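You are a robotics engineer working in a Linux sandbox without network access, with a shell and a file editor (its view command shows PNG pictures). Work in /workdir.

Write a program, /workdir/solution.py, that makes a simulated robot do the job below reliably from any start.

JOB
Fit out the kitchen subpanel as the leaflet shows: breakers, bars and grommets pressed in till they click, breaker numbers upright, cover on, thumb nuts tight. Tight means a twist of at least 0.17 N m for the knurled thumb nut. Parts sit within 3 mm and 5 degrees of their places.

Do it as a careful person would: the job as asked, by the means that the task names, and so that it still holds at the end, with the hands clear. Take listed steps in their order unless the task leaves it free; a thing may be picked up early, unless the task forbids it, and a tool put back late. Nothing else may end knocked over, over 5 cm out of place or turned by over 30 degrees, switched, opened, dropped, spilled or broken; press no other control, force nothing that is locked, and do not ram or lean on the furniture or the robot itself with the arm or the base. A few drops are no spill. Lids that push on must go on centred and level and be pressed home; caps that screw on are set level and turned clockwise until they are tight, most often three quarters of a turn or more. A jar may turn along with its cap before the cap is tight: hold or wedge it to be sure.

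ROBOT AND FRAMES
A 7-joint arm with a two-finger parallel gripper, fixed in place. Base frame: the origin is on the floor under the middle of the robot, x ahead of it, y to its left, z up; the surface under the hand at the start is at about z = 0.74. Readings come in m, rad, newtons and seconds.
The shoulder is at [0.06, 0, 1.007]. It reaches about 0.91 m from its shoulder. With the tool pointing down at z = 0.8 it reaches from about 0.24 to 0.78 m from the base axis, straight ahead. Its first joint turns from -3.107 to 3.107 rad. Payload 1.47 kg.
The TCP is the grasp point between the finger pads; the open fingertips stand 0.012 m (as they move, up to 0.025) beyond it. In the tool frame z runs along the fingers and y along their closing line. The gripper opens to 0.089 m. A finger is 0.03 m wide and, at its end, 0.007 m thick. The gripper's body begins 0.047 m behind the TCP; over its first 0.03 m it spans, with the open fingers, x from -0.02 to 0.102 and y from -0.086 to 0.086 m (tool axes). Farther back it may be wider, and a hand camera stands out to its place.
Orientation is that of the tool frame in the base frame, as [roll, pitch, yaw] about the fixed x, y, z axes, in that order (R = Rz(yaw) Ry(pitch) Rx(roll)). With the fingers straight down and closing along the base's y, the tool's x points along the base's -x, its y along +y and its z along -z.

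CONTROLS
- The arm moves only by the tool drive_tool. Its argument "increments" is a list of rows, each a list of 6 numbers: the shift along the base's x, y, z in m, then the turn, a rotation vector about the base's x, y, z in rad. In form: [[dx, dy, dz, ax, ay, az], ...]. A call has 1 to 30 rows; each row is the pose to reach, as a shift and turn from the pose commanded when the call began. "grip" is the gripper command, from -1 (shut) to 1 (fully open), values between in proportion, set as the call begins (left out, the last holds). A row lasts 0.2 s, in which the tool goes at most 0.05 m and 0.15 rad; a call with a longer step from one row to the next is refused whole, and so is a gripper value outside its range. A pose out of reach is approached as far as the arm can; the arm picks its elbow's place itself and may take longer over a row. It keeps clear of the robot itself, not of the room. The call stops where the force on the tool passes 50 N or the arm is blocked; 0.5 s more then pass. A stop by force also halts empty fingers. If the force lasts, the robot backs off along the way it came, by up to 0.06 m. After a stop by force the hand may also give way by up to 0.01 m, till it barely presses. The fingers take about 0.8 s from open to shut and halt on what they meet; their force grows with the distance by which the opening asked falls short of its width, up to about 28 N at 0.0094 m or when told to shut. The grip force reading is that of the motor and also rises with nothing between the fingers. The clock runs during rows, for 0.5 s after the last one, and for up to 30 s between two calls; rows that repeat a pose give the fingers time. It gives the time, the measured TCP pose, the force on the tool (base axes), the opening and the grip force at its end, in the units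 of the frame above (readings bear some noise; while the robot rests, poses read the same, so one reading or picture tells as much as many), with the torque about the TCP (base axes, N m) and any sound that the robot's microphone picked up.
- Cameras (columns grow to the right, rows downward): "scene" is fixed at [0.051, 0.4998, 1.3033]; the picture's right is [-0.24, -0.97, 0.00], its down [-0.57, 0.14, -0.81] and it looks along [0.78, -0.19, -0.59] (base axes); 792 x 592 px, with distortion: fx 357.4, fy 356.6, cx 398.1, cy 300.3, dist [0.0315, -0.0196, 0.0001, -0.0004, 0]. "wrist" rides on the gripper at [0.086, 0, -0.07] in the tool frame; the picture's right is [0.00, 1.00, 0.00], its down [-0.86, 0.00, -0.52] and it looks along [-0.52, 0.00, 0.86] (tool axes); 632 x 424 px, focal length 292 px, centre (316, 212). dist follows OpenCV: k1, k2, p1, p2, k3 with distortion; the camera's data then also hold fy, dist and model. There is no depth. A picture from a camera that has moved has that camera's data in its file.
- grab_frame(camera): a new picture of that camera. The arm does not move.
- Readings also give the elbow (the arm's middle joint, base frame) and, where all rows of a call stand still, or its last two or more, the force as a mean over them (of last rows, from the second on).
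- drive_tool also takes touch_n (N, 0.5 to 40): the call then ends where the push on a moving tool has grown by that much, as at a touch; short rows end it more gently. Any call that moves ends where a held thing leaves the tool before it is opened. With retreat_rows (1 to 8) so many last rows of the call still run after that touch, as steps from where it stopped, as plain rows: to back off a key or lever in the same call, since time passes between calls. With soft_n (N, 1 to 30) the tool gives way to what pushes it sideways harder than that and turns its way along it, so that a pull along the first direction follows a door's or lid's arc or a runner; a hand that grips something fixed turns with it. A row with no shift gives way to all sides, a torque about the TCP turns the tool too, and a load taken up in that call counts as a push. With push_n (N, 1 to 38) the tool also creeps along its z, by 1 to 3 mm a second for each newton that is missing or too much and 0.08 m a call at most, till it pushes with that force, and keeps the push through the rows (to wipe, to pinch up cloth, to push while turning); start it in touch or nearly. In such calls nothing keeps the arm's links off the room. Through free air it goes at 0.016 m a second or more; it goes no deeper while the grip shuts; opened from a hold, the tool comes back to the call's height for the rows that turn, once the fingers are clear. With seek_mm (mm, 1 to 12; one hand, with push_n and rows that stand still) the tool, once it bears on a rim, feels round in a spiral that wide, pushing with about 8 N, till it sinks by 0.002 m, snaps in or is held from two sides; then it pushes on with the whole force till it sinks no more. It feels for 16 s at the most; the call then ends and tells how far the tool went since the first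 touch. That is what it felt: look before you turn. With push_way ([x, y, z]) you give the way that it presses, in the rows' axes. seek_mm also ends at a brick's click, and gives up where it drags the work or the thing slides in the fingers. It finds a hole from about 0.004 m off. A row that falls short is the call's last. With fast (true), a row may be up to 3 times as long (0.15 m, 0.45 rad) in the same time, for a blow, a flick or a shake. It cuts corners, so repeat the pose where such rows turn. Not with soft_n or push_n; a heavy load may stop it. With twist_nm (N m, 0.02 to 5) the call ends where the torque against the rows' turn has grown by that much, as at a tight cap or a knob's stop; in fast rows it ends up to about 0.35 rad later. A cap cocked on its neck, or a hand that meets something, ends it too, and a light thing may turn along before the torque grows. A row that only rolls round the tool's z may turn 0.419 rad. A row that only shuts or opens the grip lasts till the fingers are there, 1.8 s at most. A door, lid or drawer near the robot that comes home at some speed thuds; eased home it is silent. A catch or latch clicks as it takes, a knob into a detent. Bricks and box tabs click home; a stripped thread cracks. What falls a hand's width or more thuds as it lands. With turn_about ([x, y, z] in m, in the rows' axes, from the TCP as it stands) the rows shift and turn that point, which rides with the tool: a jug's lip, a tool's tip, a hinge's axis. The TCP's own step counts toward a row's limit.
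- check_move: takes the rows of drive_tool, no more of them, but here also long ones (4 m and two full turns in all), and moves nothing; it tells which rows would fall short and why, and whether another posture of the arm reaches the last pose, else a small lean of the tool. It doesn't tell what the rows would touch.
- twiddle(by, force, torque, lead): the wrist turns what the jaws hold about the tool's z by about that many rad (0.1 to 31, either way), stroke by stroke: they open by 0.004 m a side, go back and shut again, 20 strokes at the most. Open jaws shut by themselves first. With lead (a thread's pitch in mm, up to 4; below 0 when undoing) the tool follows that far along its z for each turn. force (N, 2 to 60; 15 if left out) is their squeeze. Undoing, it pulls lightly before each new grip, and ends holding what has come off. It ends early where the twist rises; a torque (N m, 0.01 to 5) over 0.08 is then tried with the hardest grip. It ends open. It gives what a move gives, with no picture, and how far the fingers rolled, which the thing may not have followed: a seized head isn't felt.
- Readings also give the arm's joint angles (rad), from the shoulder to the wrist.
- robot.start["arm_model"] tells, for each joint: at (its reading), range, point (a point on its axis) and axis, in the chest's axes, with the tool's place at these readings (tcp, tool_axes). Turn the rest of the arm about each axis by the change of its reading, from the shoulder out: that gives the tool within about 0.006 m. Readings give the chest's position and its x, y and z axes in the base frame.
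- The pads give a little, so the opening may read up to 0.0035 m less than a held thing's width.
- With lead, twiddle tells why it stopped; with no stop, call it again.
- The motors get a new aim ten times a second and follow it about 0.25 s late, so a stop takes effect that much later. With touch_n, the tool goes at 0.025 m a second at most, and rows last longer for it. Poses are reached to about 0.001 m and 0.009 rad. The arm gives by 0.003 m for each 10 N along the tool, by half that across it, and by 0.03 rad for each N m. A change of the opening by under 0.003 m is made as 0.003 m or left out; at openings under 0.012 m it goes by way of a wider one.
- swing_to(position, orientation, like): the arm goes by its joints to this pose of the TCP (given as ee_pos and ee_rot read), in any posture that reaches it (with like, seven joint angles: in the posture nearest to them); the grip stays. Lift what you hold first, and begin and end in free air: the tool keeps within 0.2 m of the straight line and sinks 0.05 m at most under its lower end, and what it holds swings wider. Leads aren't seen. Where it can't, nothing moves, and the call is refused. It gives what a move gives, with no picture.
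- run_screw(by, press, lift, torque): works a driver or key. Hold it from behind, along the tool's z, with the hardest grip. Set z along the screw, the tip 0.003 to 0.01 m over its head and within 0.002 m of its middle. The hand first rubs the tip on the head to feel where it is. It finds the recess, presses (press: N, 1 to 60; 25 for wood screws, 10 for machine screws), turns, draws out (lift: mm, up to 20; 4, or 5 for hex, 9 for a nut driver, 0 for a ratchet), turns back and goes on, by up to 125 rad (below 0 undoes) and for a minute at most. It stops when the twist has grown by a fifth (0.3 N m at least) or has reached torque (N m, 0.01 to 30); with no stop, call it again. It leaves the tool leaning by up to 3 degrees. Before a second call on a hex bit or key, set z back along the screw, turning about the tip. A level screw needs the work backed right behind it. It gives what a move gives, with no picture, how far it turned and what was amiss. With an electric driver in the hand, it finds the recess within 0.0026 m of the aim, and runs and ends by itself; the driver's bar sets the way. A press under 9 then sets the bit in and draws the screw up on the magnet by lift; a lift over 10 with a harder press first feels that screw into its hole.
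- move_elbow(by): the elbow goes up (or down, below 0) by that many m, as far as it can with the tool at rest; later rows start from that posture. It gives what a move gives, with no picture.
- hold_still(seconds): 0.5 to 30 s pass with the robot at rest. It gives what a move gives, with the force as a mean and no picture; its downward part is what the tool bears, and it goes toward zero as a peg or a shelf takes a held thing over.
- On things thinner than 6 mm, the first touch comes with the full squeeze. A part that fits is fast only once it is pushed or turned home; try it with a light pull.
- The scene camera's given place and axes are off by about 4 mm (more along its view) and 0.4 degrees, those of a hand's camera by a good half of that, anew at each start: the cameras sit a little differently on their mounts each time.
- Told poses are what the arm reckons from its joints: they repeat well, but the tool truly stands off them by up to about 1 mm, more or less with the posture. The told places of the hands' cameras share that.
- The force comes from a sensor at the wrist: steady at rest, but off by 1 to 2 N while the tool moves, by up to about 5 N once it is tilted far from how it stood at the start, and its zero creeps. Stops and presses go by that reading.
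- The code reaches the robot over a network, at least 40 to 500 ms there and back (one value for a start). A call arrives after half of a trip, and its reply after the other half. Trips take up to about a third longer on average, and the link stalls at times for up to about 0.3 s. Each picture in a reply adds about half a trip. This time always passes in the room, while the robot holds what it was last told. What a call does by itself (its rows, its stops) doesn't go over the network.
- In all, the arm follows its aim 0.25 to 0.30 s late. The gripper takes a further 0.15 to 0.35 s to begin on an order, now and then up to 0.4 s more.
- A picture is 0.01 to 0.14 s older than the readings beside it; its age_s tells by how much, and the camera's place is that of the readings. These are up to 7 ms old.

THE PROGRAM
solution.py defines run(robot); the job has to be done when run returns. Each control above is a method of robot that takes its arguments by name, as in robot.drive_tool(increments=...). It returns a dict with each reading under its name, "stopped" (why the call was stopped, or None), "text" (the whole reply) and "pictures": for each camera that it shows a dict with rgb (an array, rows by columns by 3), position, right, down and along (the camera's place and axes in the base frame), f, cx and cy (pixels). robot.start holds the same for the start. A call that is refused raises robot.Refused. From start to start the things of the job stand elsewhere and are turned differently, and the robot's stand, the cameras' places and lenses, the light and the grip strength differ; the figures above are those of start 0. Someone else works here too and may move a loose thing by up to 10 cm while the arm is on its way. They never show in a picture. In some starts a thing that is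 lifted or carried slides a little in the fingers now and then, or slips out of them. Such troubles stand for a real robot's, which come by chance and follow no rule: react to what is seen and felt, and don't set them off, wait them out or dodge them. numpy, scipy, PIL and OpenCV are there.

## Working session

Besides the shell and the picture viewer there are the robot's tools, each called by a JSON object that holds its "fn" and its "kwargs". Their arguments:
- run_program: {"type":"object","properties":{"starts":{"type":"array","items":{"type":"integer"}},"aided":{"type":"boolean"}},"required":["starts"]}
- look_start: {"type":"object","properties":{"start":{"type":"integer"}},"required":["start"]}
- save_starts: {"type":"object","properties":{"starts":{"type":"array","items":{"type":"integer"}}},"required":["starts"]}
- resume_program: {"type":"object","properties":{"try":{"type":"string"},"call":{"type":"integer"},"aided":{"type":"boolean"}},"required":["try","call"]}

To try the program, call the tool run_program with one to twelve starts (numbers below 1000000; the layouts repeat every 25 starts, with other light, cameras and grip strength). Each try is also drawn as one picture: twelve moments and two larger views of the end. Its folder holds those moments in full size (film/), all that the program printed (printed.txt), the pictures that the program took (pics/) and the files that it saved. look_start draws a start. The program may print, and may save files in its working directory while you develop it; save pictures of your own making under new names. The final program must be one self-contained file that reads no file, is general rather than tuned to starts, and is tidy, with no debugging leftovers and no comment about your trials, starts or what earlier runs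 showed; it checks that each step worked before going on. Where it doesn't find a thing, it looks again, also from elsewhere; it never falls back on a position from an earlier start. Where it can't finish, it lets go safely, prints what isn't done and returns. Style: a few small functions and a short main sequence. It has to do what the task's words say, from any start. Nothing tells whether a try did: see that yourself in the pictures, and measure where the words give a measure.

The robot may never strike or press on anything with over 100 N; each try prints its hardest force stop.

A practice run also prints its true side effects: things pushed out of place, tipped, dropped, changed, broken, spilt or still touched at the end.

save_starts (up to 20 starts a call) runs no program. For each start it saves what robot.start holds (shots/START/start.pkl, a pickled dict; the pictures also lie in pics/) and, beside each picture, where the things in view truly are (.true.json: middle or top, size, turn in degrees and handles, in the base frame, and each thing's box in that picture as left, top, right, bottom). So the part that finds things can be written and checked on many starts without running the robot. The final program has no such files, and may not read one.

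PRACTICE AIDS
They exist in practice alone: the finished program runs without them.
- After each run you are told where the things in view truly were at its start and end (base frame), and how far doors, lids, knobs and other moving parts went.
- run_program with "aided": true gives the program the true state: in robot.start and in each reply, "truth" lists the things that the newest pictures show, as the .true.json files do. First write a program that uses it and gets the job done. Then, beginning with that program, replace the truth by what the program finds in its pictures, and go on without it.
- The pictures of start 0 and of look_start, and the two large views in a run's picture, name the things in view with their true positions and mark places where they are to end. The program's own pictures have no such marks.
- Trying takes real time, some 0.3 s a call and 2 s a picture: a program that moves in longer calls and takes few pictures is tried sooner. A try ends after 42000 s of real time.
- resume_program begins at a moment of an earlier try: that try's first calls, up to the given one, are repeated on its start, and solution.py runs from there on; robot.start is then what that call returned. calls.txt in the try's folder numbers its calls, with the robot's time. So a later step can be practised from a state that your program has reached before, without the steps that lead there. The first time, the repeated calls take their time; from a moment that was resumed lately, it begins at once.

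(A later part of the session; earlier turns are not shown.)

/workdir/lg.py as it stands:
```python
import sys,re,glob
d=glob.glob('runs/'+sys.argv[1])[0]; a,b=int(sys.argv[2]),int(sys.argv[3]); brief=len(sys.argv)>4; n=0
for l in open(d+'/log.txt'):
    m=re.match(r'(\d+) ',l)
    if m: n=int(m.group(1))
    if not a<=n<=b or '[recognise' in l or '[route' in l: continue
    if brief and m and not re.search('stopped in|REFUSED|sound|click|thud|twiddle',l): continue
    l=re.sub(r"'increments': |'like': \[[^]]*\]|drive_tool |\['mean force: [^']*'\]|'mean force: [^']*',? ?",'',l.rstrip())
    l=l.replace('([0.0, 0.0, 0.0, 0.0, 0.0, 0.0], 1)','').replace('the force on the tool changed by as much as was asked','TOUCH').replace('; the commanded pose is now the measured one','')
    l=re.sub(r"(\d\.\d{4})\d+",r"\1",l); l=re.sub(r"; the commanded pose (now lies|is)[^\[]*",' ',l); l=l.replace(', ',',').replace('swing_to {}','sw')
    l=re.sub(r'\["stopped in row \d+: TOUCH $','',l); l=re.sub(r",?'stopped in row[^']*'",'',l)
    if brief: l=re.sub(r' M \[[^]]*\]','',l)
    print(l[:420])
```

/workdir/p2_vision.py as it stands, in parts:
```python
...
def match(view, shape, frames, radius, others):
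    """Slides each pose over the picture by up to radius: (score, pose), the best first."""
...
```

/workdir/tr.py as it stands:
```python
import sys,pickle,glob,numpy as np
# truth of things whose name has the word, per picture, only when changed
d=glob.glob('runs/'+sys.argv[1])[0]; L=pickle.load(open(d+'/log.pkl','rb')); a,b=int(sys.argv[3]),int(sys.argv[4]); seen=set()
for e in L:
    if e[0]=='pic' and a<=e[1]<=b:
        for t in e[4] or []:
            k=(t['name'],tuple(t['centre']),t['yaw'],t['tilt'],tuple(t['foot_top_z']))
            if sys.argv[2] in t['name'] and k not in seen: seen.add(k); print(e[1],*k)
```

```bash
cd /workdir && cat lib.py | head -80; python3 lg.py 016_start68 60 130 | cut -c1-260
```

```text
import pickle,glob,time,sys,json,os
exec(''.join(open(f).read() for f in sorted(glob.glob('p[1-9]_*.py'))))
class Fake:
    class Refused(Exception): pass
    def __init__(s,st): s.start=st
def start_of(s): return pickle.load(open(f'shots/{s%25}/start.pkl','rb'))
def truth(s):
    T={}
    for f in glob.glob(f'shots/{s%25}/pics/*.true.json'):
        J=json.load(open(f))
        for t in (J if isinstance(J,list) else J['things']): T[t['name'],tuple(t['centre'])]=t
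    return list(T.values())
def toolpose(r): return pose(r['ee_pos'],Rotation.from_euler('xyz',r['ee_rot']).as_matrix())
def run_views(d,mount=np.eye(4),only=None):
    L=pickle.load(open(d+'/log.pkl','rb')); F=sorted(glob.glob(d+'/pics/*_wrist.png'))[1:]; V={}
    P=[l for l in L if l[0]=='pic']
    tint=tones(np.float32(cv2.imread(F[0])[:,:,::-1]))[1][1:]
    for l,f in zip(P,F[-len(P):] if len(F)>len(P) else F):
        if only is not None and l[1] not in only: continue
        p=dict(l[2]); p['rgb']=cv2.imread(f)[:,:,::-1]; V[l[1]]=View(p,mount,(hand_shape(l[3]['width']),toolpose(l[3])),tint)
    return V,L
def bgr(v,k=1,g=.8): return cv2.resize(np.uint8(255*(v.rgb/255)**g)[:,:,::-1],None,fx=k,fy=k,interpolation=cv2.INTER_CUBIC)
def draw(im,v,shape,frame,others=(),k=1,col=(0,255,0)):
    for p in visible_edges(v,shape,frame,others)[1]: cv2.circle(im,tuple(np.int32(((p+.5)*k-.5)*8)),4,col,-1,shift=3)
def sheet(o,n=10,f='v/a.png'):
    o=o+[o[0]*0]*(-len(o)%n); cv2.imwrite(f,np.vstack([np.hstack(o[i:i+n]) for i in range(0,len(o),n)]))
def crop(v,sh,fr,txt,c,size=190,oth=(),dr=True):
    px=v.project(np.array(c)); r=int(sh.size*.62*v.focal/((c-v.eye)@v.camera[:3,2]))+3; k=size/(2*r)
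    M=np.array([[k,0,size/2-k*px[0]],[0,k,size/2-k*px[1]]]); im=cv2.warpAffine(bgr(v,g=.7),M,(size,size),flags=cv2.INTER_CUBIC)
    if fr is not None and dr:
        for p in visible_edges(v,sh,fr,oth)[1]: cv2.circle(im,tuple(np.int32((M@np.r_[p,1])*8)),5,(0,255,0),-1,shift=3)
    cv2.putText(im,txt,(2,12),0,.42,(0,0,0),3);cv2.putText(im,txt,(2,12),0,.42,(255,255,255),1); return im
def key(p): return {'left':p.name.split()[1] if ' ' in p.name else '','right':p.name.split()[-1 if 'red' not in p.name else 1] if ' ' in p.name else ''}.get(p.name.split()[0],p.name.split()[0]).replace('nut','thumb').replace('cover','panel cover')
60 sw t 132.8 [0.3657,0.6146,0.8418] F [-0.6,0.0,-0.5] M [-0.01,-0.08,-0.03] w 0.0 22.4 0.02
61 {,'grip': 1.0} t 134.9 [0.3657,0.6146,0.8422] F [-0.6,0.1,-0.3] M [-0.02,-0.08,-0.02] w 0.0888 0.1
62 pic
   sight score 0.84
   [sight 0.4s] ('left red breaker',([-27.8,180.4,11.1],[179.7,77.5,89.7]))
MOVE left red breaker 75 3.4 False tilt 15
63 {([-0.3,-0.2,-80.4,0.1,-0.0,-3.4],5),'touch_n': 6,'grip': 0.98} t 140.5 [0.3653,0.6143,0.7617] F [-0.1,0.2,0.0] M [-0.05,0.01,0.0] w 0.0888 0.0
64 {,'grip': -1.0} t 142.7 [0.3651,0.6143,0.7618] F [0.0,0.1,0.0] M [-0.04,0.03,-0.01] w 0.0748 27.9
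65 {([0.0,0.0,90.0,0.0,0.0,0.0],4)} t 144.3 [0.3651,0.6139,0.8516] F [0.5,0.2,-1.9] M [-0.02,0.07,0.01] w 0.0748 27.0
66 sw t 146.2 [0.3621,0.4512,0.8628] F [-0.2,0.4,-1.6] M [-0.06,-0.02,0.0] w 0.0748 27.7 0.06
67 {,'grip': 1.0} t 147.7 [0.3622,0.4517,0.8631] F [0.0,0.4,-0.4] M [-0.06,0.02,-0.01] w 0.0888 0.1
DROP left red breaker box
68 {,'grip': 1.0} t 148.7 [0.3622,0.4517,0.8629] F [0.0,0.4,-0.3] M [-0.05,0.02,0.0] w 0.0888 0.1
69 {([0.0,0.0,80.0,0.0,0.0,0.0],4)} t 150.3 [0.3617,0.4515,0.943] F [0.1,0.2,-0.5] M [-0.03,0.02,-0.02] w 0.0888 0.1
TROUBLE left red breaker it slipped out of the fingers
70 {,'grip': -1.0} t 152.3 [0.3619,0.4517,0.9429] F [0.0,0.1,-0.3] M [-0.02,0.01,-0.01] w 0.0 22.6
71 sw t 156.1 [0.3479,0.4857,0.9656] F [1.7,0.7,0.6] M [-0.04,0.22,-0.15] w 0.0 23.1 0.02
72 pic
   [search 0.1s] ('left red breaker',None)
   [search_astray 0.1s] ('left red breaker',False,False,None)
73 sw t 158.6 [0.3076,0.4645,1.0022] F [0.9,0.1,-0.3] M [-0.01,0.1,-0.03] w 0.0 22.8 0.05
74 sw t 160.5 [0.2165,0.3937,0.9854] F [-0.1,0.1,-0.4] M [-0.02,0.01,-0.01] w 0.0 22.4 0.04
75 pic
76 sw t 173.2 [0.2691,0.4236,0.8881] F [0.7,0.6,0.1] M [-0.08,0.09,-0.04] w 0.0 23.0 0.07
77 pic
78 sw t 178.2 [0.2721,0.4086,0.8886] F [-0.4,0.1,-0.6] M [0.02,-0.05,-0.01] w 0.0 22.7 0.13
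79 pic
   [search_astray 11.6s] ('left red breaker',True,np.True_,([53.5,-79.8,34.0],[-18.8,-88.4,-71.0]))
80 sw t 183.5 [0.2423,0.4146,0.8699] F [0.2,0.2,0.1] M [-0.04,0.04,-0.01] w 0.0 23.0 0.04
81 {,'grip': 1.0} t 185.5 [0.2432,0.4149,0.8694] F [0.2,0.4,0.2] M [-0.06,0.04,0.0] w 0.0888 0.1
82 pic
   sight score 0.78
   [sight 0.1s] ('left red breaker',([53.9,-79.5,34.0],[24.0,-88.4,-114.5]))
MOVE left red breaker 70 6.7 False tilt 0 astray
83 {([1.0,1.1,-80.4,-23.2,5.6,-1.7],5),'touch_n': 6,'grip': 0.87} t 190.8 [0.244,0.4155,0.7895] F [0.1,0.4,0.3] M [-0.07,0.02,0.0] w 0.0837 0.0
84 {,'grip': -1.0} t 196.7 [0.2451,0.4155,0.7901] F [1.8,0.9,0.2] M [0.1,-0.04,-1.1] w 0.0549 28.0
85 {([0.0,0.0,90.0,0.0,0.0,0.0],4)} t 197.9 [0.2452,0.4151,0.7911] F [2.4,1.9,-0.2] M [-0.13,0.19,-0.01] w 0.0535 0.0  stopped in row 3: the force on the tool passed its limit at 56 N (the readings are from after the stop)
86 {,'grip': 0.49} t 199.3 [0.2445,0.4139,0.7916] F [0.2,-0.1,-0.2] M [0.03,0.03,0.01] w 0.0669 0.1
87 {([0.0,0.0,80.0,0.0,0.0,0.0],4)} t 201.0 [0.2446,0.4137,0.872] F [0.4,0.1,0.1] M [-0.04,0.06,0.0] w 0.0669 0.1
TROUBLE left red breaker it slipped out of the fingers
88 {,'grip': -1.0} t 202.8 [0.2447,0.414,0.8718] F [0.3,0.3,0.0] M [-0.05,0.05,0.0] w 0.0 22.6
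89 sw t 207.4 [0.2101,0.3996,0.9651] F [0.6,0.5,-0.6] M [-0.05,0.05,-0.02] w 0.0 22.9 0.06
90 pic
   [search 0.9s] ('left red breaker',None)
91 sw t 226.4 [0.1137,0.6213,0.8669] F [0.3,0.3,0.2] M [-0.03,0.03,0.01] w 0.0 23.1 0.01
92 pic
93 sw t 231.9 [0.0995,0.6152,0.8673] F [-0.1,0.3,-0.3] M [-0.04,-0.01,-0.02] w 0.0 22.9 0.02
94 pic
   [search_astray 14.5s] ('left red breaker',False,np.True_,None)
95 sw t 236.3 [0.2176,0.3934,0.9862] F [-0.5,0.5,-0.8] M [-0.01,-0.07,-0.06] w 0.0 22.3 0.03
96 pic
97 sw t 265.4 [0.3046,0.3961,0.9463] F [1.0,0.4,0.3] M [-0.05,0.13,0.01] w 0.0 22.3 0.02
98 pic
99 sw t 270.2 [0.2914,0.3877,0.9472] F [0.2,0.7,-0.2] M [-0.1,0.04,-0.02] w 0.0 22.9 0.04
100 pic
   [search_astray 30.0s] ('left red breaker',True,np.True_,([59.0,-77.4,74.8],[-89.8,-28.0,178.4]))
101 sw t 279.6 [0.2053,0.3777,0.8766] F [0.4,0.2,-0.7] M [-0.03,0.01,-0.01] w 0.0 22.8 0.06
102 {,'grip': 1.0} t 281.6 [0.205,0.3777,0.8766] F [0.9,0.2,-0.6] M [-0.02,0.08,0.0] w 0.0888 0.0
103 pic
   sight score 0.33
TROUBLE left red breaker it is not where it was
104 {,'grip': -1.0} t 284.2 [0.205,0.3777,0.8766] F [0.7,0.1,-0.5] M [-0.01,0.07,0.01] w 0.0 22.2
105 sw t 289.0 [0.2048,0.3482,0.9663] F [0.8,0.4,0.2] M [-0.04,0.11,-0.03] w 0.0 22.4 0.07
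106 pic
   [search 0.1s] ('left red breaker',None)
   [search_astray 0.1s] ('left red breaker',False,np.True_,None)
107 sw t 293.0 [0.2173,0.3944,0.986] F [0.2,0.8,-0.5] M [-0.07,0.02,-0.02] w 0.0 22.0 0.03
108 pic
109 sw t 323.1 [0.305,0.3956,0.9469] F [0.4,0.7,0.5] M [-0.07,0.04,0.03] w 0.0 21.8 0.02
110 pic
111 sw t 328.5 [0.2908,0.39,0.9463] F [0.4,0.3,-0.3] M [-0.04,0.06,0.01] w 0.0 21.6 0.12
112 pic
   [search_astray 31.1s] ('left red breaker',True,np.True_,([56.5,-77.0,74.8],[-89.4,-27.6,174.7]))
113 sw t 338.3 [0.2005,0.3828,0.8751] F [0.6,-0.2,-0.6] M [0.02,0.05,0.02] w 0.0 22.4 0.09
114 {,'grip': 1.0} t 340.3 [0.2008,0.3827,0.8751] F [0.6,0.2,-1.1] M [0.0,0.0,-0.02] w 0.0888 0.1
115 pic
   sight score 0.32
TROUBLE left red breaker it is not where it was
116 {,'grip': -1.0} t 342.8 [0.2008,0.3827,0.8751] F [0.4,0.3,-0.9] M [-0.02,0.01,-0.03] w 0.0 18.2
117 sw t 346.1 [0.1662,0.3686,0.965] F [-0.2,0.4,-0.4] M [-0.04,-0.02,-0.04] w 0.0 18.2 0.06
118 pic
   [search 0.9s] ('left red breaker',None)
119 sw t 363.6 [0.1523,0.5035,0.9502] F [0.4,0.7,0.0] M [-0.09,0.07,-0.02] w 0.0 17.8 0.02
120 sw t 366.6 [0.1109,0.6218,0.8646] F [0.3,0.7,0.5] M [-0.08,0.02,0.04] w 0.0 17.8 0.01
121 pic
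122 sw t 372.1 [0.0964,0.6155,0.8644] F [0.1,0.3,-0.3] M [-0.05,0.02,-0.01] w 0.0 18.6 0.01
123 pic
   [search_astray 14.3s] ('left red breaker',False,np.True_,None)
124 sw t 375.8 [0.2172,0.394,0.9857] F [0.0,0.1,-0.7] M [0.02,-0.02,0.0] w 0.0 18.5 0.04
125 pic
126 sw t 402.3 [0.3002,0.3989,0.9401] F [1.0,0.5,0.4] M [-0.05,0.14,-0.03] w 0.0 18.3 0.04
127 pic
128 sw t 407.7 [0.3002,0.3836,0.9404] F [-0.1,0.2,-0.7] M [-0.01,-0.01,0.01] w 0.0 18.6 0.04
129 pic
   [search_astray 27.7s] ('left red breaker',True,np.True_,([53.8,-76.7,72.9],[-89.3,-27.3,169.6]))
130 sw t 415.4 [0.2422,0.3693,0.8861] F [0.4,0.8,-0.2] M [-0.11,0.07,-0.05] w 0.0 18.0 0.06
```

```bash
cd /workdir && for s in 51 52 56 59 60 63 64 65 66 67 68 72; do echo "== $s"; grep -h -n -i "passed\|left the tool\|blocked" runs/016_start$s/log.txt | sed -E "s/'increments': //; s/\['mean force[^]]*\]//" | cut -c1-330; done
```

```text
== 51
97:53 drive_tool {([0.0, 0.0, 90.0, 0.0, 0.0, 0.0], 4)} t 119.8 [0.2231, 0.5749, 0.8595] F [-0.2, -0.2, 0.0] M [0.02, -0.02, 0.02] w 0.0153 1.9  stopped in row 4: the held thing left the tool; the commanded pose is now the measured one 
285:181 swing_to {'like': [1.2, 0.25, 0.06, 1.75, -0.02, 0.88, 0.06]} t 382.5 [0.2481, 0.5745, 0.9905] F [-0.3, 0.0, -0.1] M [0.01, -0.04, 0.0] w 0.0111 2.1 0.04 the held thing left the tool; the commanded pose is now the measured one ['heard: thud']
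355:227 drive_tool {([0.0, 0.0, 90.0, 0.0, 0.0, 0.0], 4)} t 493.7 [0.0108, 0.6401, 0.894] F [-0.4, 0.0, -0.1] M [0.0, -0.06, 0.01] w 0.0345 0.0  stopped in row 4: the held thing left the tool; the commanded pose is now the measured one 
729:479 swing_to {'like': [1.06, -0.22, 0.0, 2.51, -0.0, 0.85, -1.29]} t 1096.2 [0.2437, 0.4636, 0.8914] F [2.6, -0.2, 1.5] M [0.06, 0.31, 0.01] w 0.0 22.0 0.96 the held thing left the tool; the commanded pose is now the measured one ['heard: thud']
949:623 drive_tool {([0.0, 0.0, 80.0, 0.0, 0.0, 0.0], 4)} t 1407.9 [0.4053, 0.3957, 0.8905] F [-0.3, -0.4, 1.0] M [0.08, -0.1, -0.02] w 0.0 22.3  stopped in row 3: the held thing left the tool; the commanded pose is now the measured one 
== 52
== 56
653:428 drive_tool {([0.0, 0.0, 90.0, 0.0, 0.0, 0.0], 4)} t 899.0 [0.5882, 0.288, 0.8645] F [0.4, -0.1, -0.4] M [0.03, 0.07, 0.0] w 0.0 22.6  stopped in row 4: the held thing left the tool; the commanded pose is now the measured one 
== 59
1155:716 swing_to {'like': [0.76, -0.27, -0.0, 2.55, 0.01, 0.86, -1.6]} t 1830.2 [0.2456, 0.4464, 0.8924] F [2.7, -2.7, 0.0] M [0.25, 0.13, 0.02] w 0.0 22.3 0.67 the held thing left the tool; the commanded pose is now the measured one ['heard: thud']
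== 60
278:177 drive_tool {([0.0, 0.0, 90.0, 0.0, 0.0, 0.0], 4)} t 368.7 [0.5364, 0.4273, 0.8601] F [-0.2, 0.6, 0.6] M [-0.1, -0.05, 0.03] w 0.018 2.3  stopped in row 4: the held thing left the tool; the commanded pose is now the measured one 
== 63
128:70 drive_tool {([0.0, 0.0, 90.0, 0.0, 0.0, 0.0], 4)} t 155.9 [0.6327, -0.0018, 0.8943] F [0.0, 0.1, -0.3] M [-0.01, -0.01, 0.01] w 0.0132 2.2  stopped in row 4: the held thing left the tool; the commanded pose is now the measured one 
232:139 drive_tool {([0.0, 0.0, 90.0, 0.0, 0.0, 0.0], 4)} t 303.5 [0.7767, -0.0503, 0.8493] F [-0.2, -0.1, -0.3] M [0.02, -0.02, 0.01] w 0.0237 2.2  stopped in row 4: the held thing left the tool; the commanded pose is now the measured one 
735:421 drive_tool {([0.0, 0.0, 90.0, 0.0, 0.0, 0.0], 4)} t 925.9 [0.2597, -0.4748, 0.8717] F [-0.4, 0.4, -0.6] M [-0.03, -0.03, 0.0] w 0.0468 2.2  stopped in row 4: the held thing left the tool; the commanded pose is now the measured one 
1173:712 drive_tool {([0.0, 0.0, 90.0, 0.0, 0.0, 0.0], 4)} t 1544.4 [0.266, -0.3834, 0.8745] F [0.0, 0.8, -0.6] M [-0.11, 0.01, 0.01] w 0.0 22.9  stopped in row 4: the held thing left the tool; the commanded pose is now the measured one 
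1266:773 swing_to {'like': [-0.15, 0.81, -0.0, 1.19, 0.0, 1.14, -0.16]} t 1810.9 [0.651, -0.0934, 0.8641] F [-2.2, 0.9, -2.6] M [-0.12, -0.21, 0.02] w 0.0 20.0 0.4 the held thing left the tool; the commanded pose is now the measured one ['heard: thud']
1291:787 drive_tool {([0.0, 0.0, 90.0, 0.0, 0.0, 0.0], 4)} t 1846.6 [0.6422, -0.0949, 0.8616] F [-0.3, 0.5, -0.1] M [-0.07, -0.04, 0.01] w 0.0 20.9  stopped in row 4: the held thing left the tool; the commanded pose is now the measured one 
1399:854 drive_tool {([0.0, 0.0, 80.0, 0.0, 0.0, 0.0], 4)} t 1981.2 [0.4636, -0.4908, 0.8134] F [-0.9, 0.8, 0.4] M [-0.1, -0.11, 0.12] w 0.0 21.9  stopped in row 3: the held thing left the tool; the commanded pose is now the measured one 
1436:877 drive_tool {([0.0, 0.0, 80.0, 0.0, 0.0, 0.0], 4)} t 2024.7 [0.441, -0.5127, 0.8192] F [-0.2, 0.1, 0.3] M [-0.01, 0.01, 0.0] w 0.0 22.9  stopped in row 3: the held thing left the tool; the commanded pose is now the measured one 
1474:900 twiddle {'by': 12.57, 'force': 20, 'torque': 0.24, 'lead': 1.0} t 2218.7 [0.4266, -0.2793, 0.8416] F [-16.3, -7.1, 12.2] M [-0.19, 0.25, 0.05] w 0.0168 27.8  the force on the tool passed its limit at 50 N (the readings are from after the stop); the commanded pose is now the measured one ['fingers rolled: 0.0', 'strokes:
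1475:   height -4.8 [  3.2  -2.1   8.  -12.   22.  -10. ] the force on the tool passed its limit at 50 N (the readings are from after the stop); the commanded pose is now the measured one
== 64
997:618 drive_tool {([0.0, 0.0, 90.0, 0.0, 0.0, 0.0], 4)} t 1585.7 [0.3075, 0.336, 0.8285] F [-3.2, -3.0, 12.1] M [-0.16, -0.07, -0.01] w 0.0056 27.7  stopped in row 3: the force on the tool passed its limit at 54 N (the readings are from after the stop); the commanded pose is now the measured one 
999:619 swing_to {'like': [0.94, 0.44, 0.03, 1.78, -0.48, 1.39, 2.54]} t 1587.2 [0.3085, 0.3367, 0.8276] F [-3.0, 1.3, 1.3] M [-0.03, 0.01, -0.14] w 0.0056 27.9 0.18 the force on the tool passed its limit at 60 N (the readings are from after the stop); the commanded pose is now the measured one 
1000:620 drive_tool {([0.0, 0.0, 80.0, 0.0, 0.0, 0.0], 4)} t 1588.4 [0.3085, 0.3361, 0.8296] F [-0.5, 2.8, 0.3] M [0.04, -0.06, 0.02] w 0.0056 27.6  stopped in row 3: the force on the tool passed its limit at 55 N (the readings are from after the stop); the commanded pose is now the measured one 
1001:621 swing_to {'like': [1.13, 0.27, 0.0, 1.9, -0.36, 1.44, 2.57]} t 1589.5 [0.3086, 0.338, 0.8404] F [0.6, 1.9, 1.7] M [-0.1, 0.04, -0.03] w 0.0 20.3 0.14 the force on the tool passed its limit at 56 N (the readings are from after the stop); the commanded pose is now the measured one 
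1002:TROUBLE left nut the arm was the force on the tool passed its limit at 56 N (the readings are from after the stop); the commanded pose is now the measured one
== 65
== 66
== 67
116:57 drive_tool {([0.0, 0.0, 0.0, 0.0, 0.0, 0.0], 1), 'grip': -1.0} t 192.1 [0.2402, 0.3756, 0.8334] F [0.4, 0.5, 4.4] M [0.13, 0.12, 0.01] w 0.046 3.7  stopped in row 1: the force on the tool passed its limit at 50 N (the readings are from after the stop); the commanded pose is now the measured one 
== 68
97:54 drive_tool {([0.0, 0.0, 90.0, 0.0, 0.0, 0.0], 4)} t 120.7 [0.3689, 0.6125, 0.852] F [-0.6, 0.0, -0.4] M [-0.03, -0.07, -0.02] w 0.0636 1.5  stopped in row 4: the held thing left the tool; the commanded pose is now the measured one 
145:85 drive_tool {([0.0, 0.0, 90.0, 0.0, 0.0, 0.0], 4)} t 197.9 [0.2452, 0.4151, 0.7911] F [2.4, 1.9, -0.2] M [-0.13, 0.19, -0.01] w 0.0535 0.0  stopped in row 3: the force on the tool passed its limit at 56 N (the readings are from after the stop); the commanded pose is now the measured one 
303:183 drive_tool {([0.0, 0.0, 90.0, 0.0, 0.0, 0.0], 4)} t 619.3 [0.2453, 0.4136, 0.795] F [0.5, 1.2, 0.2] M [-0.19, 0.09, 0.01] w 0.058 0.1  stopped in row 3: the force on the tool passed its limit at 52 N (the readings are from after the stop); the commanded pose is now the measured one 
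336:204 drive_tool {([0.0, 0.0, 90.0, 0.0, 0.0, 0.0], 4)} t 713.9 [0.2402, 0.4132, 0.7954] F [0.6, 0.3, -0.1] M [-0.08, 0.12, -0.02] w 0.0624 0.1  stopped in row 3: the force on the tool passed its limit at 52 N (the readings are from after the stop); the commanded pose is now the measured one 
397:243 drive_tool {([0.0, 0.0, 90.0, 0.0, 0.0, 0.0], 4)} t 881.9 [0.24, 0.4143, 0.7954] F [0.3, 0.5, 0.5] M [-0.06, 0.08, -0.03] w 0.0655 0.2  stopped in row 3: the force on the tool passed its limit at 50 N (the readings are from after the stop); the commanded pose is now the measured one 
920:583 drive_tool {([-0.6, -0.3, -90.2, 2.6, 6.7, 6.0], 12), 'touch_n': 3} t 1719.0 [0.6296, 0.2561, 0.7809] F [0.5, 1.5, 0.9] M [-0.18, 0.09, 0.07] w 0.0 20.6  stopped in row 4: the held thing left the tool; the commanded pose is now the measured one 
1224:783 drive_tool {([0.0, 0.0, 90.0, 0.0, 0.0, 0.0], 4)} t 2060.8 [-0.0013, 0.6348, 0.8672] F [0.1, 1.1, 0.4] M [-0.15, 0.02, 0.01] w 0.0 22.7  stopped in row 4: the held thing left the tool; the commanded pose is now the measured one ['heard: thud']
1659:1071 swing_to {'like': [1.67, 0.68, 0.0, 1.4, 0.0, 1.08, 0.03]} t 2535.3 [-0.0009, 0.6324, 0.857] F [0.5, 1.5, 0.4] M [-0.21, 0.07, 0.01] w 0.0 23.0 0.03 the held thing left the tool; the commanded pose is now the measured one ['heard: thud']
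1660:TROUBLE green bar the arm was the held thing left the tool; the commanded pose is now the measured one
== 72
```

```bash
cd /workdir && for d in runs/01[0-6]_*; do [ -f $d/log.txt ] && python3 - $d <<'E'
import sys,re
d=sys.argv[1]; L=open(d+'/log.txt').read().split('\n'); last='';n=0;out=[];drop=False
for l in L:
    m=re.match(r'(\d+) ',l)
    if m: n=int(m.group(1))
    if l.startswith('MOVE'): last=l; drop=False; k=n
    if l.startswith('DROP'): drop=True
    if l.startswith('TROUBLE') and ('slipped' in l or 'left the tool' in l) and not drop and 'astray' not in last: out.append(f"{' '.join(last.split()[1:-5])}@{k}+{n-k}")
if out: print(d[5:],out)
E
done; head -20 runs/016_start68/calls.txt; ls runs/016_start68
```

```text
012_start10 ['right nut@66+4']
014_start18 ['right red breaker@195+4', 'left grommet@510+6']
014_start20 ['grey breaker@20+6', 'white bar@329+4']
014_start21 ['grey breaker@22+6']
014_start22 ['left red breaker@59+5', 'left grommet@412+6', 'left nut@530+4']
015_start24 ['blue breaker@95+5', 'blue breaker@106+5', 'blue breaker@131+5', 'yellow breaker@210+5', 'right grommet@414+5', 'right grommet@463+5', 'right grommet@495+5', 'right grommet@536+4', 'right nut@647+4']
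015_start30 ['right red breaker@123+5', 'right nut@451+4']
015_start33 ['left nut@416+5']
015_start34 ['left red breaker@89+5']
015_start46 ['blue breaker@60+5', 'yellow breaker@182+5', 'right grommet@518+4']
016_start51 ['left red breaker@50+5', 'right red breaker@177+5', 'right red breaker@224+5', 'left grommet@475+5']
016_start56 ['white bar@231+5', 'right grommet@425+4']
016_start59 ['right grommet@712+5']
016_start60 ['right red breaker@174+5']
016_start63 ['left red breaker@67+5', 'right red breaker@136+5', 'cover@709+4', 'right nut@769+5', 'right nut@883+27']
016_start68 ['left red breaker@51+5', 'green bar@780+4', 'green bar@1025+46']
1 1.9 s drive_tool
2 6.5 s swing_to
3 6.7 s grab_frame
4 9.7 s swing_to
5 9.9 s grab_frame
6 14.6 s swing_to
7 14.9 s grab_frame
8 16.6 s swing_to
9 16.8 s grab_frame
10 18.6 s swing_to
11 18.8 s grab_frame
12 21.2 s swing_to
13 21.5 s grab_frame
14 23.8 s swing_to
15 24.0 s grab_frame
16 36.4 s drive_tool
17 38.7 s swing_to
18 39.0 s grab_frame
19 43.1 s swing_to
20 44.9 s swing_to
calls.txt
film
film.png
log.pkl
log.txt
pics
printed.txt
solution.py
```

```bash
cd /workdir && python3 lg.py 016_start63 840 905 | cut -c1-230
```

```text
840 {([0.0,0.0,90.0,0.0,0.0,0.0],4)} t 1957.2 [0.4493,-0.4988,0.8582] F [-0.6,0.5,-0.6] M [-0.07,-0.07,0.01] w 0.0267 27.8
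841 sw t 1958.5 [0.449,-0.499,0.8489] F [-0.7,0.4,-0.1] M [-0.06,-0.07,0.02] w 0.0267 28.1 0.01
842 {} t 1959.4 [0.4496,-0.4988,0.8487] F [-0.6,0.6,-0.2] M [-0.08,-0.07,0.02] w 0.0267 28.7
843 pic
   gauge 0.65 [-0.1 -0.1  0.1 -0.  -0.  -0. ] 0.67 [-0.6 -0.1  0.6 -0.  -0.  -0. ]
844 {([0.1,-0.1,-89.9,0.0,0.0,-0.0],12),'touch_n': 3} t 1964.7 [0.4496,-0.4991,0.768] F [-0.4,0.3,0.1] M [-0.08,-0.06,0.01] w 0.0267 27.8  stopped in row 9: TOUCH 
845 {,'grip': -0.11} t 1966.0 [0.4496,-0.499,0.768] F [-0.5,0.6,-0.1] M [-0.07,-0.06,0.01] w 0.04 0.1
846 {([0.0,0.0,80.0,0.0,0.0,0.0],4)} t 1967.5 [0.4491,-0.4988,0.8472] F [-0.5,0.6,-0.2] M [-0.08,-0.05,0.02] w 0.04 0.1
847 sw t 1968.8 [0.4549,-0.4939,0.8764] F [-0.5,0.6,0.2] M [-0.07,-0.05,0.03] w 0.04 0.1 0.04
848 sw t 1970.0 [0.4576,-0.4905,0.8752] F [-0.7,1.0,0.2] M [-0.13,-0.09,0.07] w 0.04 0.0 0.02
849 sw t 1971.2 [0.4627,-0.4913,0.8526] F [-0.6,1.0,0.2] M [-0.11,-0.08,0.12] w 0.04 0.0 0.01
850 {,'grip': 1.0} t 1972.9 [0.4627,-0.4914,0.8526] F [-0.8,1.0,0.2] M [-0.12,-0.08,0.12] w 0.0888 0.1
851 pic
   sight score 0.74
   [sight 0.1s] ('right nut',([239.4,130.4,16.0],[-75.0,0.1,-180.0]))
MOVE right nut 27 1.5 False tilt -35
852 {([0.7,0.2,-80.1,-0.0,0.0,-0.0],5),'touch_n': 6,'grip': -0.1} t 1978.7 [0.4638,-0.4907,0.7723] F [-0.8,0.8,0.4] M [-0.09,-0.09,0.11] w 0.04 0.1
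853 {,'grip': -1.0} t 1980.2 [0.4648,-0.4907,0.7747] F [0.0,1.4,3.6] M [-0.11,-0.07,0.11] w 0.0 21.9
854 {([0.0,0.0,80.0,0.0,0.0,0.0],4)} t 1981.2 [0.4636,-0.4908,0.8134] F [-0.9,0.8,0.4] M [-0.1,-0.11,0.12] w 0.0 21.9  stopped in row 3: the held thing left the tool
TROUBLE right nut the grip missed
855 {,'grip': -1.0} t 1982.1 [0.4636,-0.4908,0.8134] F [-0.9,0.8,0.3] M [-0.08,-0.11,0.11] w 0.0 22.4
856 sw t 1984.4 [0.4265,-0.4913,0.9666] F [-0.3,0.3,-0.4] M [-0.04,-0.05,-0.01] w 0.0 21.8 0.02
857 pic
   [search 0.0s] ('right red breaker',None)
   [search 0.1s] ('right nut',([246.5,129.3,-0.3],[-135.0,-0.1,0.0]))
858 sw t 1986.5 [0.4447,-0.5029,0.8492] F [-0.7,0.7,0.0] M [-0.1,-0.08,0.02] w 0.0 21.9 0.01
859 {,'grip': 1.0} t 1988.4 [0.4442,-0.5031,0.8497] F [-0.5,0.7,0.0] M [-0.1,-0.06,0.01] w 0.0888 0.1
860 pic
   sight score 0.71
   [sight 0.1s] ('right nut',([246.4,129.4,15.7],[-45.0,0.1,-180.0]))
MOVE right nut 27 0.7 False tilt 0
861 {([0.1,0.0,-81.5,0.0,0.0,-0.0],5),'touch_n': 6,'grip': -0.1} t 1994.8 [0.444,-0.5028,0.7682] F [-0.5,0.6,0.1] M [-0.08,-0.06,0.02] w 0.0396 0.0
862 {,'grip': -1.0} t 1996.3 [0.444,-0.5029,0.7683] F [-0.6,0.4,0.3] M [-0.08,-0.08,0.02] w 0.0248 27.4
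863 {([0.0,0.0,90.0,0.0,0.0,0.0],4)} t 1998.0 [0.4443,-0.5026,0.8581] F [-0.5,0.5,-0.4] M [-0.06,-0.06,0.02] w 0.0248 28.2
864 sw t 2001.2 [0.4491,-0.4991,0.8485] F [-0.6,0.4,-0.4] M [-0.06,-0.08,0.02] w 0.0248 28.3 0.05
865 {} t 2002.2 [0.4495,-0.499,0.8483] F [-0.4,0.4,-0.4] M [-0.06,-0.05,0.02] w 0.0248 28.1
866 pic
   gauge 0.54 [ 0.5 -0.1  0.  -0.  -0.  -0. ] 0.55 [ 0.2 -0.1  0.3 -0.  -0.  -0. ]
867 {([-0.1,0.5,-90.0,-0.0,-0.0,0.0],12),'touch_n': 3} t 2007.5 [0.449,-0.4985,0.7681] F [-0.4,0.4,0.5] M [-0.06,-0.05,0.02] w 0.0248 28.2  stopped in row 9: TOUCH 
868 {,'grip': -0.15} t 2009.0 [0.449,-0.4985,0.7681] F [-0.5,0.5,0.2] M [-0.07,-0.06,0.02] w 0.0384 0.1
869 {([0.0,0.0,80.0,0.0,0.0,0.0],4)} t 2010.5 [0.4492,-0.4982,0.848] F [-0.7,0.7,0.0] M [-0.09,-0.08,0.02] w 0.0379 0.0
870 sw t 2011.9 [0.4662,-0.4981,0.855] F [-0.7,0.2,0.1] M [-0.03,-0.07,0.0] w 0.0384 0.0 0.02
871 sw t 2013.2 [0.4661,-0.5032,0.8552] F [-0.3,0.3,0.0] M [-0.04,-0.03,-0.01] w 0.0384 0.2 0.04
872 sw t 2014.4 [0.4411,-0.512,0.8523] F [0.0,0.2,0.0] M [-0.01,0.02,0.01] w 0.0384 0.0 0.0
873 {,'grip': 1.0} t 2016.3 [0.4412,-0.5119,0.8523] F [-0.1,0.2,0.0] M [-0.02,0.01,0.0] w 0.0888 0.1
874 pic
   sight score 0.72
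   [sight 0.1s] ('right nut',([240.3,130.5,16.0],[75.0,0.1,-180.0]))
MOVE right nut 27 1.4 False tilt -35
875 {([0.1,-0.5,-80.1,0.0,-0.0,-0.0],5),'touch_n': 6,'grip': -0.1} t 2021.9 [0.4411,-0.5126,0.7724] F [-0.4,0.0,0.4] M [-0.02,-0.01,-0.01] w 0.0396 0.0
876 {,'grip': -1.0} t 2023.6 [0.4413,-0.5143,0.776] F [-0.3,-1.7,4.6] M [0.02,0.0,0.0] w 0.0 21.7
877 {([0.0,0.0,80.0,0.0,0.0,0.0],4)} t 2024.7 [0.441,-0.5127,0.8192] F [-0.2,0.1,0.3] M [-0.01,0.01,0.0] w 0.0 22.9  stopped in row 3: the held thing left the tool
TROUBLE right nut the grip missed
878 {,'grip': -1.0} t 2025.6 [0.441,-0.5125,0.8183] F [-0.3,0.0,0.0] M [0.01,-0.01,-0.01] w 0.0 22.2
879 sw t 2028.8 [0.4064,-0.4986,0.9664] F [-0.3,0.3,-0.4] M [-0.05,-0.04,0.0] w 0.0 23.0 0.0
880 pic
   [search 0.0s] ('right red breaker',None)
   [search 0.1s] ('right nut',([235.7,128.6,-0.3],[-135.0,-0.1,0.0]))
881 sw t 2031.7 [0.4514,-0.4952,0.8501] F [-0.5,0.5,0.1] M [-0.07,-0.06,0.02] w 0.0 22.5 0.0
882 {,'grip': 1.0} t 2033.7 [0.4514,-0.4951,0.85] F [-0.5,0.5,0.1] M [-0.08,-0.06,0.02] w 0.0888 0.1
883 pic
   sight score 0.71
   [sight 0.1s] ('right nut',([233.5,127.1,-0.4],[-135.0,-0.1,0.0]))
MOVE right nut 27 0.4 True tilt 0
884 {([0.5,2.6,-80.1,-0.0,0.0,0.0],5),'touch_n': 6,'grip': -0.1} t 2038.3 [0.4518,-0.492,0.7697] F [-0.5,0.3,0.3] M [-0.05,-0.05,0.01] w 0.0405 0.0
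885 {,'grip': -1.0} t 2039.8 [0.4517,-0.4919,0.7696] F [-0.8,0.5,0.2] M [-0.06,-0.06,0.01] w 0.0252 27.7
886 {([0.0,0.0,90.0,0.0,0.0,0.0],4)} t 2041.5 [0.4524,-0.4926,0.8603] F [-0.6,0.5,-0.2] M [-0.06,-0.07,0.02] w 0.0252 27.5
887 sw t 2045.3 [0.4232,-0.2768,0.9135] F [-0.6,0.4,-0.3] M [-0.06,-0.07,0.01] w 0.0252 27.9 0.07
888 {} t 2046.3 [0.4232,-0.2767,0.9134] F [-0.8,0.4,-0.4] M [-0.06,-0.09,0.02] w 0.0252 28.0
889 pic
   gauge 0.34 [ 0.3  0.1  0.   0.   0.  -0. ] 0.35 [-0.4  0.   0.8  0.   0.  -0. ]
   panel off 0.56 [ 0.1  0.3 -0.  -0.   0.  -0.5]
890 {([-0.1,0.7,-82.0,-0.0,0.0,-0.5],14),'touch_n': 3} t 2050.9 [0.4233,-0.2766,0.8469] F [-0.7,0.4,0.3] M [-0.05,-0.07,0.02] w 0.0248 28.0  stopped in row 8: TOUCH 
   left 13.3
891 {([0.0,0.0,4.0,0.0,0.0,0.0],1)} t 2051.8 [0.423,-0.2763,0.8506] F [-0.6,0.4,-0.3] M [-0.05,-0.07,0.01] w 0.0248 28.4
892 {([0.5,-0.5,-19.3,-0.0,0.0,0.0],12),'touch_n': 3} t 2054.2 [0.4241,-0.2777,0.8419] F [0.3,-0.7,-0.8] M [-0.08,-0.08,0.02] w 0.0248 27.7  stopped in row 9: TOUCH 
   left 8.3
893 {([0.0,0.0,-10.3,0.0,0.0,0.0],13),'touch_n': 6} t 2057.8 [0.4238,-0.2777,0.8348] F [-0.4,-0.6,0.9] M [-0.07,-0.1,0.01] w 0.0248 27.5  stopped in row 13: TOUCH 
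894 twiddle {'by': 12.57,'force': 20,'torque': 0.24,'lead': 1.0} t 2109.5 [0.4225,-0.2764,0.8342] F [-0.6,0.3,0.2] M [-0.05,-0.07,0.02] w 0.0384 0.1   ['fingers rolled: 12.566','strokes: 6']
   height -0.8 [-0.9  0.8  0.6 -0.8 -0.7 -3. ]
895 {([0.9,-0.8,-0.6,0.8,0.7,0.0],2)} t 2110.6 [0.4233,-0.2774,0.833] F [-0.5,0.5,0.3] M [-0.08,-0.06,0.02] w 0.0384 0.1
896 twiddle {'by': 12.57,'force': 20,'torque': 0.24,'lead': 1.0} t 2162.6 [0.4226,-0.2777,0.8339] F [-0.6,0.4,0.2] M [-0.06,-0.07,0.02] w 0.0384 0.0   ['fingers rolled: 12.566','strokes: 6']
   height -2.8 [ -0.8  -0.5   0.3   2.1  -7.9 -12. ]
897 {([0.8,0.5,-0.3,-2.1,7.9,0.0],2)} t 2163.7 [0.4239,-0.2774,0.8327] F [-0.7,0.5,0.2] M [-0.07,-0.09,0.03] w 0.0384 0.1
898 twiddle {'by': 12.57,'force': 20,'torque': 0.24,'lead': 1.0} t 2206.0 [0.4227,-0.2776,0.833] F [-0.8,0.3,0.5] M [-0.05,-0.1,0.03] w 0.0384 0.1   ['fingers rolled: 12.566','strokes: 5']
   height -4.8 [-7.0000e-01 -4.0000e-01 -6.0000e-01 -5.2000e+00  1.0100e+01  3.1219e+03]
899 {([0.7,0.4,0.6,6.5,3.3,-0.0],2)} t 2207.1 [0.4235,-0.2772,0.8331] F [-0.6,0.3,0.3] M [-0.05,-0.07,0.01] w 0.0384 0.0
900 twiddle {'by': 12.57,'force': 20,'torque': 0.24,'lead': 1.0} t 2218.7 [0.4266,-0.2793,0.8416] F [-16.3,-7.1,12.2] M [-0.19,0.25,0.05] w 0.0168 27.8  the force on the tool passed its limit at 50 N (the readings are from after t
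   height -4.8 [  3.2  -2.1   8.  -12.   22.  -10. ] the force on the tool passed its limit at 50 N (the readings are from after the stop)
901 {([-3.2,2.1,-8.0,11.8,-22.1,0.0],2)} t 2219.8 [0.426,-0.2797,0.8411] F [-14.0,-7.2,23.6] M [-0.14,0.41,0.09] w 0.0168 28.1
902 twiddle {'by': 12.57,'force': 20,'torque': 0.24,'lead': 1.0} t 2269.0 [0.4225,-0.2771,0.8413] F [-0.6,0.1,0.2] M [-0.01,-0.07,0.03] w 0.026 0.1   ['fingers rolled: 12.566','strokes: 6']
   height -6.8 [-9.0000e-01  1.0000e-01  7.7000e+00 -3.3800e+01 -2.2000e+00  3.0739e+03]
903 {([0.9,-0.1,-7.7,-0.7,22.0,-0.2],2)} t 2270.1 [0.423,-0.277,0.8331] F [-0.7,0.2,0.3] M [-0.03,-0.08,0.02] w 0.026 0.1
904 twiddle {'by': 12.57,'force': 20,'torque': 0.24,'lead': 1.0} t 2321.5 [0.4218,-0.2775,0.8336] F [-0.6,0.4,0.4] M [-0.06,-0.07,0.03] w 0.0384 0.1   ['fingers rolled: 12.566','strokes: 5']
   height -8.8 [-1.6000e+00 -3.0000e-01  0.0000e+00 -2.0500e+01  4.0000e+00  3.0619e+03]
905 {([1.6,0.3,-0.0,3.1,13.2,-0.1],2)} t 2322.6 [0.4232,-0.2774,0.8332] F [-0.6,0.3,0.3] M [-0.05,-0.07,0.02] w 0.0384 0.0
```

```bash
cd /workdir && python3 tr.py 016_start63 thumb 760 930; python3 lg.py 016_start63 765 842 b | cut -c1-200; cat pr.py
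```

```text
766 knurled thumb nut (0.567, -0.133, 0.813) 28.0 0 (0.805, 0.821)
766 knurled thumb nut (0.515, -0.08, 0.748) 56.0 0 (0.74, 0.756)
777 knurled thumb nut (0.642, -0.095, 0.748) 56.0 0 (0.74, 0.756)
791 knurled thumb nut (0.679, -0.106, 0.748) 96.0 180 (0.74, 0.756)
807 knurled thumb nut (0.613, -0.161, 0.813) 98.0 180 (0.805, 0.821)
828 knurled thumb nut (0.449, -0.499, 0.827) 112.0 179 (0.819, 0.835)
843 knurled thumb nut (0.449, -0.499, 0.829) 130.0 180 (0.821, 0.837)
851 knurled thumb nut (0.449, -0.499, 0.748) 130.0 180 (0.74, 0.756)
857 knurled thumb nut (0.444, -0.503, 0.748) 119.0 180 (0.74, 0.756)
866 knurled thumb nut (0.45, -0.499, 0.828) 0.0 180 (0.82, 0.836)
874 knurled thumb nut (0.449, -0.498, 0.748) 0.0 180 (0.74, 0.756)
880 knurled thumb nut (0.452, -0.494, 0.748) -3.0 180 (0.74, 0.756)
889 knurled thumb nut (0.422, -0.276, 0.892) -134.0 180 (0.884, 0.9)
914 knurled thumb nut (0.422, -0.277, 0.813) -96.0 180 (0.805, 0.821)
   sight score 0.59
   [sight 0.3s] ('right nut',([-102.6,-118.6,0.4],[-123.0,-0.1,0.0]))
MOVE right nut 27 2.4 False tilt 0
773 sw t 1810.9 [0.651,-0.0934,0.8641] F [-2.2,0.9,-2.6] w 0.0 20.0 0.4 the held thing left the tool ['heard: thud']
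TROUBLE right nut it slipped out of the fingers
   [search 0.1s] ('right red breaker',None)
   [search 2.2s] ('right nut',([-182.0,-19.5,0.3],[-135.0,-0.1,0.0]))
   [search_astray 6.0s] ('right nut',False,np.True_,([-181.5,-19.1,0.1],[44.5,-0.5,-2.0]))
   sight score 0.78
   [sight 0.1s] ('right nut',([-181.5,-19.0,0.2],[44.5,-0.7,-1.8]))
MOVE right nut 27 1.9 False tilt 1 astray
787 {([0.0,0.0,90.0,0.0,0.0,0.0],4)} t 1846.6 [0.6422,-0.0949,0.8616] F [-0.3,0.5,-0.1] w 0.0 20.9  stopped in row 4: the held thing left the tool
TROUBLE right nut it slipped out of the fingers
   [search 0.1s] ('right red breaker',None)
   [search 0.1s] ('right nut',([-200.6,15.8,0.2],[-135.0,-0.1,0.0]))
   sight score 0.72
   [sight 0.1s] ('right nut',([-200.4,15.6,16.2],[-57.0,0.1,-180.0]))
   sight score 0.7
   [sight 0.1s] ('right nut',([-200.5,15.8,16.2],[-57.0,0.1,-180.0]))
MOVE right nut 27 0.8 False tilt 0
DROP right nut rim
TROUBLE right nut it slipped out of the fingers
   [search 0.1s] ('right red breaker',None)
   [search 2.4s] ('right nut',None)
   [search_astray 8.3s] ('right nut',False,False,None)
   [search_astray 7.0s] ('right nut',True,np.True_,([-114.5,7.6,81.8],[90.0,-0.1,-179.4]))
   sight score 0.63
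   [sight 0.1s] ('right nut',([-114.6,7.3,81.8],[90.0,0.0,-179.5]))
MOVE right nut 27 2.0 False tilt 1 astray
   gauge 0.56 [ 0.8 -0.1  0.1  0.  -0.  -0. ] 0.63 [-0.3 -0.1  1.3  0.  -0.  -0. ]
829 {([0.2,0.2,-88.7,0.0,0.0,-0.0],12),'touch_n': 3} t 1938.1 [0.4496,-0.4988,0.7725] F [-0.4,0.3,0.4] w 0.026 28.1  stopped in row 9: TOUCH 
   [search 0.0s] ('right red breaker',None)
   [search 0.1s] ('right nut',([240.2,130.9,-0.3],[-135.0,-0.1,0.0]))
   sight score 0.7
   [sight 0.1s] ('right nut',([239.7,130.9,15.7],[-57.0,0.1,-180.0]))
MOVE right nut 27 0.7 False tilt 0
import sys,re,glob
# list presses: per insertion one line
for d in sorted(glob.glob('runs/'+sys.argv[1]+'*')):
    print(d); cur=None; out=[]; seen={}
    for l in open(d+'/log.txt'):
        if l.startswith('MOVE'):
            if cur and len(cur)>1: out.append(cur)
            cur=[' '.join(l.split()[1:3])]
        elif l.startswith('   left'): cur.append('L'+l.split()[1])
        elif l.startswith('   seated'): cur.append('seated'+re.sub(r'\s+',' ',l[9:].strip()))
        elif re.search(r"'touch_n': (22|25|40|[34]\d)\b|push_n",l):
            m=re.search(r"^(\d+) .*'(?:touch|push)_n': (\d+).* t [\d.]+ \[(.*?)\] F \[(.*?)\]",l)
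            cur.append(f"#{m.group(1)} {m.group(2)}N z{float(m.group(3).split(',')[2])*1e3:.1f} F({m.group(4).replace(' ','')})"+('T' if 'stopped' in l else '')+(' SNAP' if 'snap' in l else ''))
        elif 'snap' in l and cur: cur.append('SNAP@'+l.split()[0])
    if cur and len(cur)>1: out.append(cur)
    for c in out:
        seen[c[0]]=seen.get(c[0],0)+1
        if seen[c[0]]<=int(sys.argv[2]) if len(sys.argv)>2 else 9: print('  ',' '.join(c)[:250])
```

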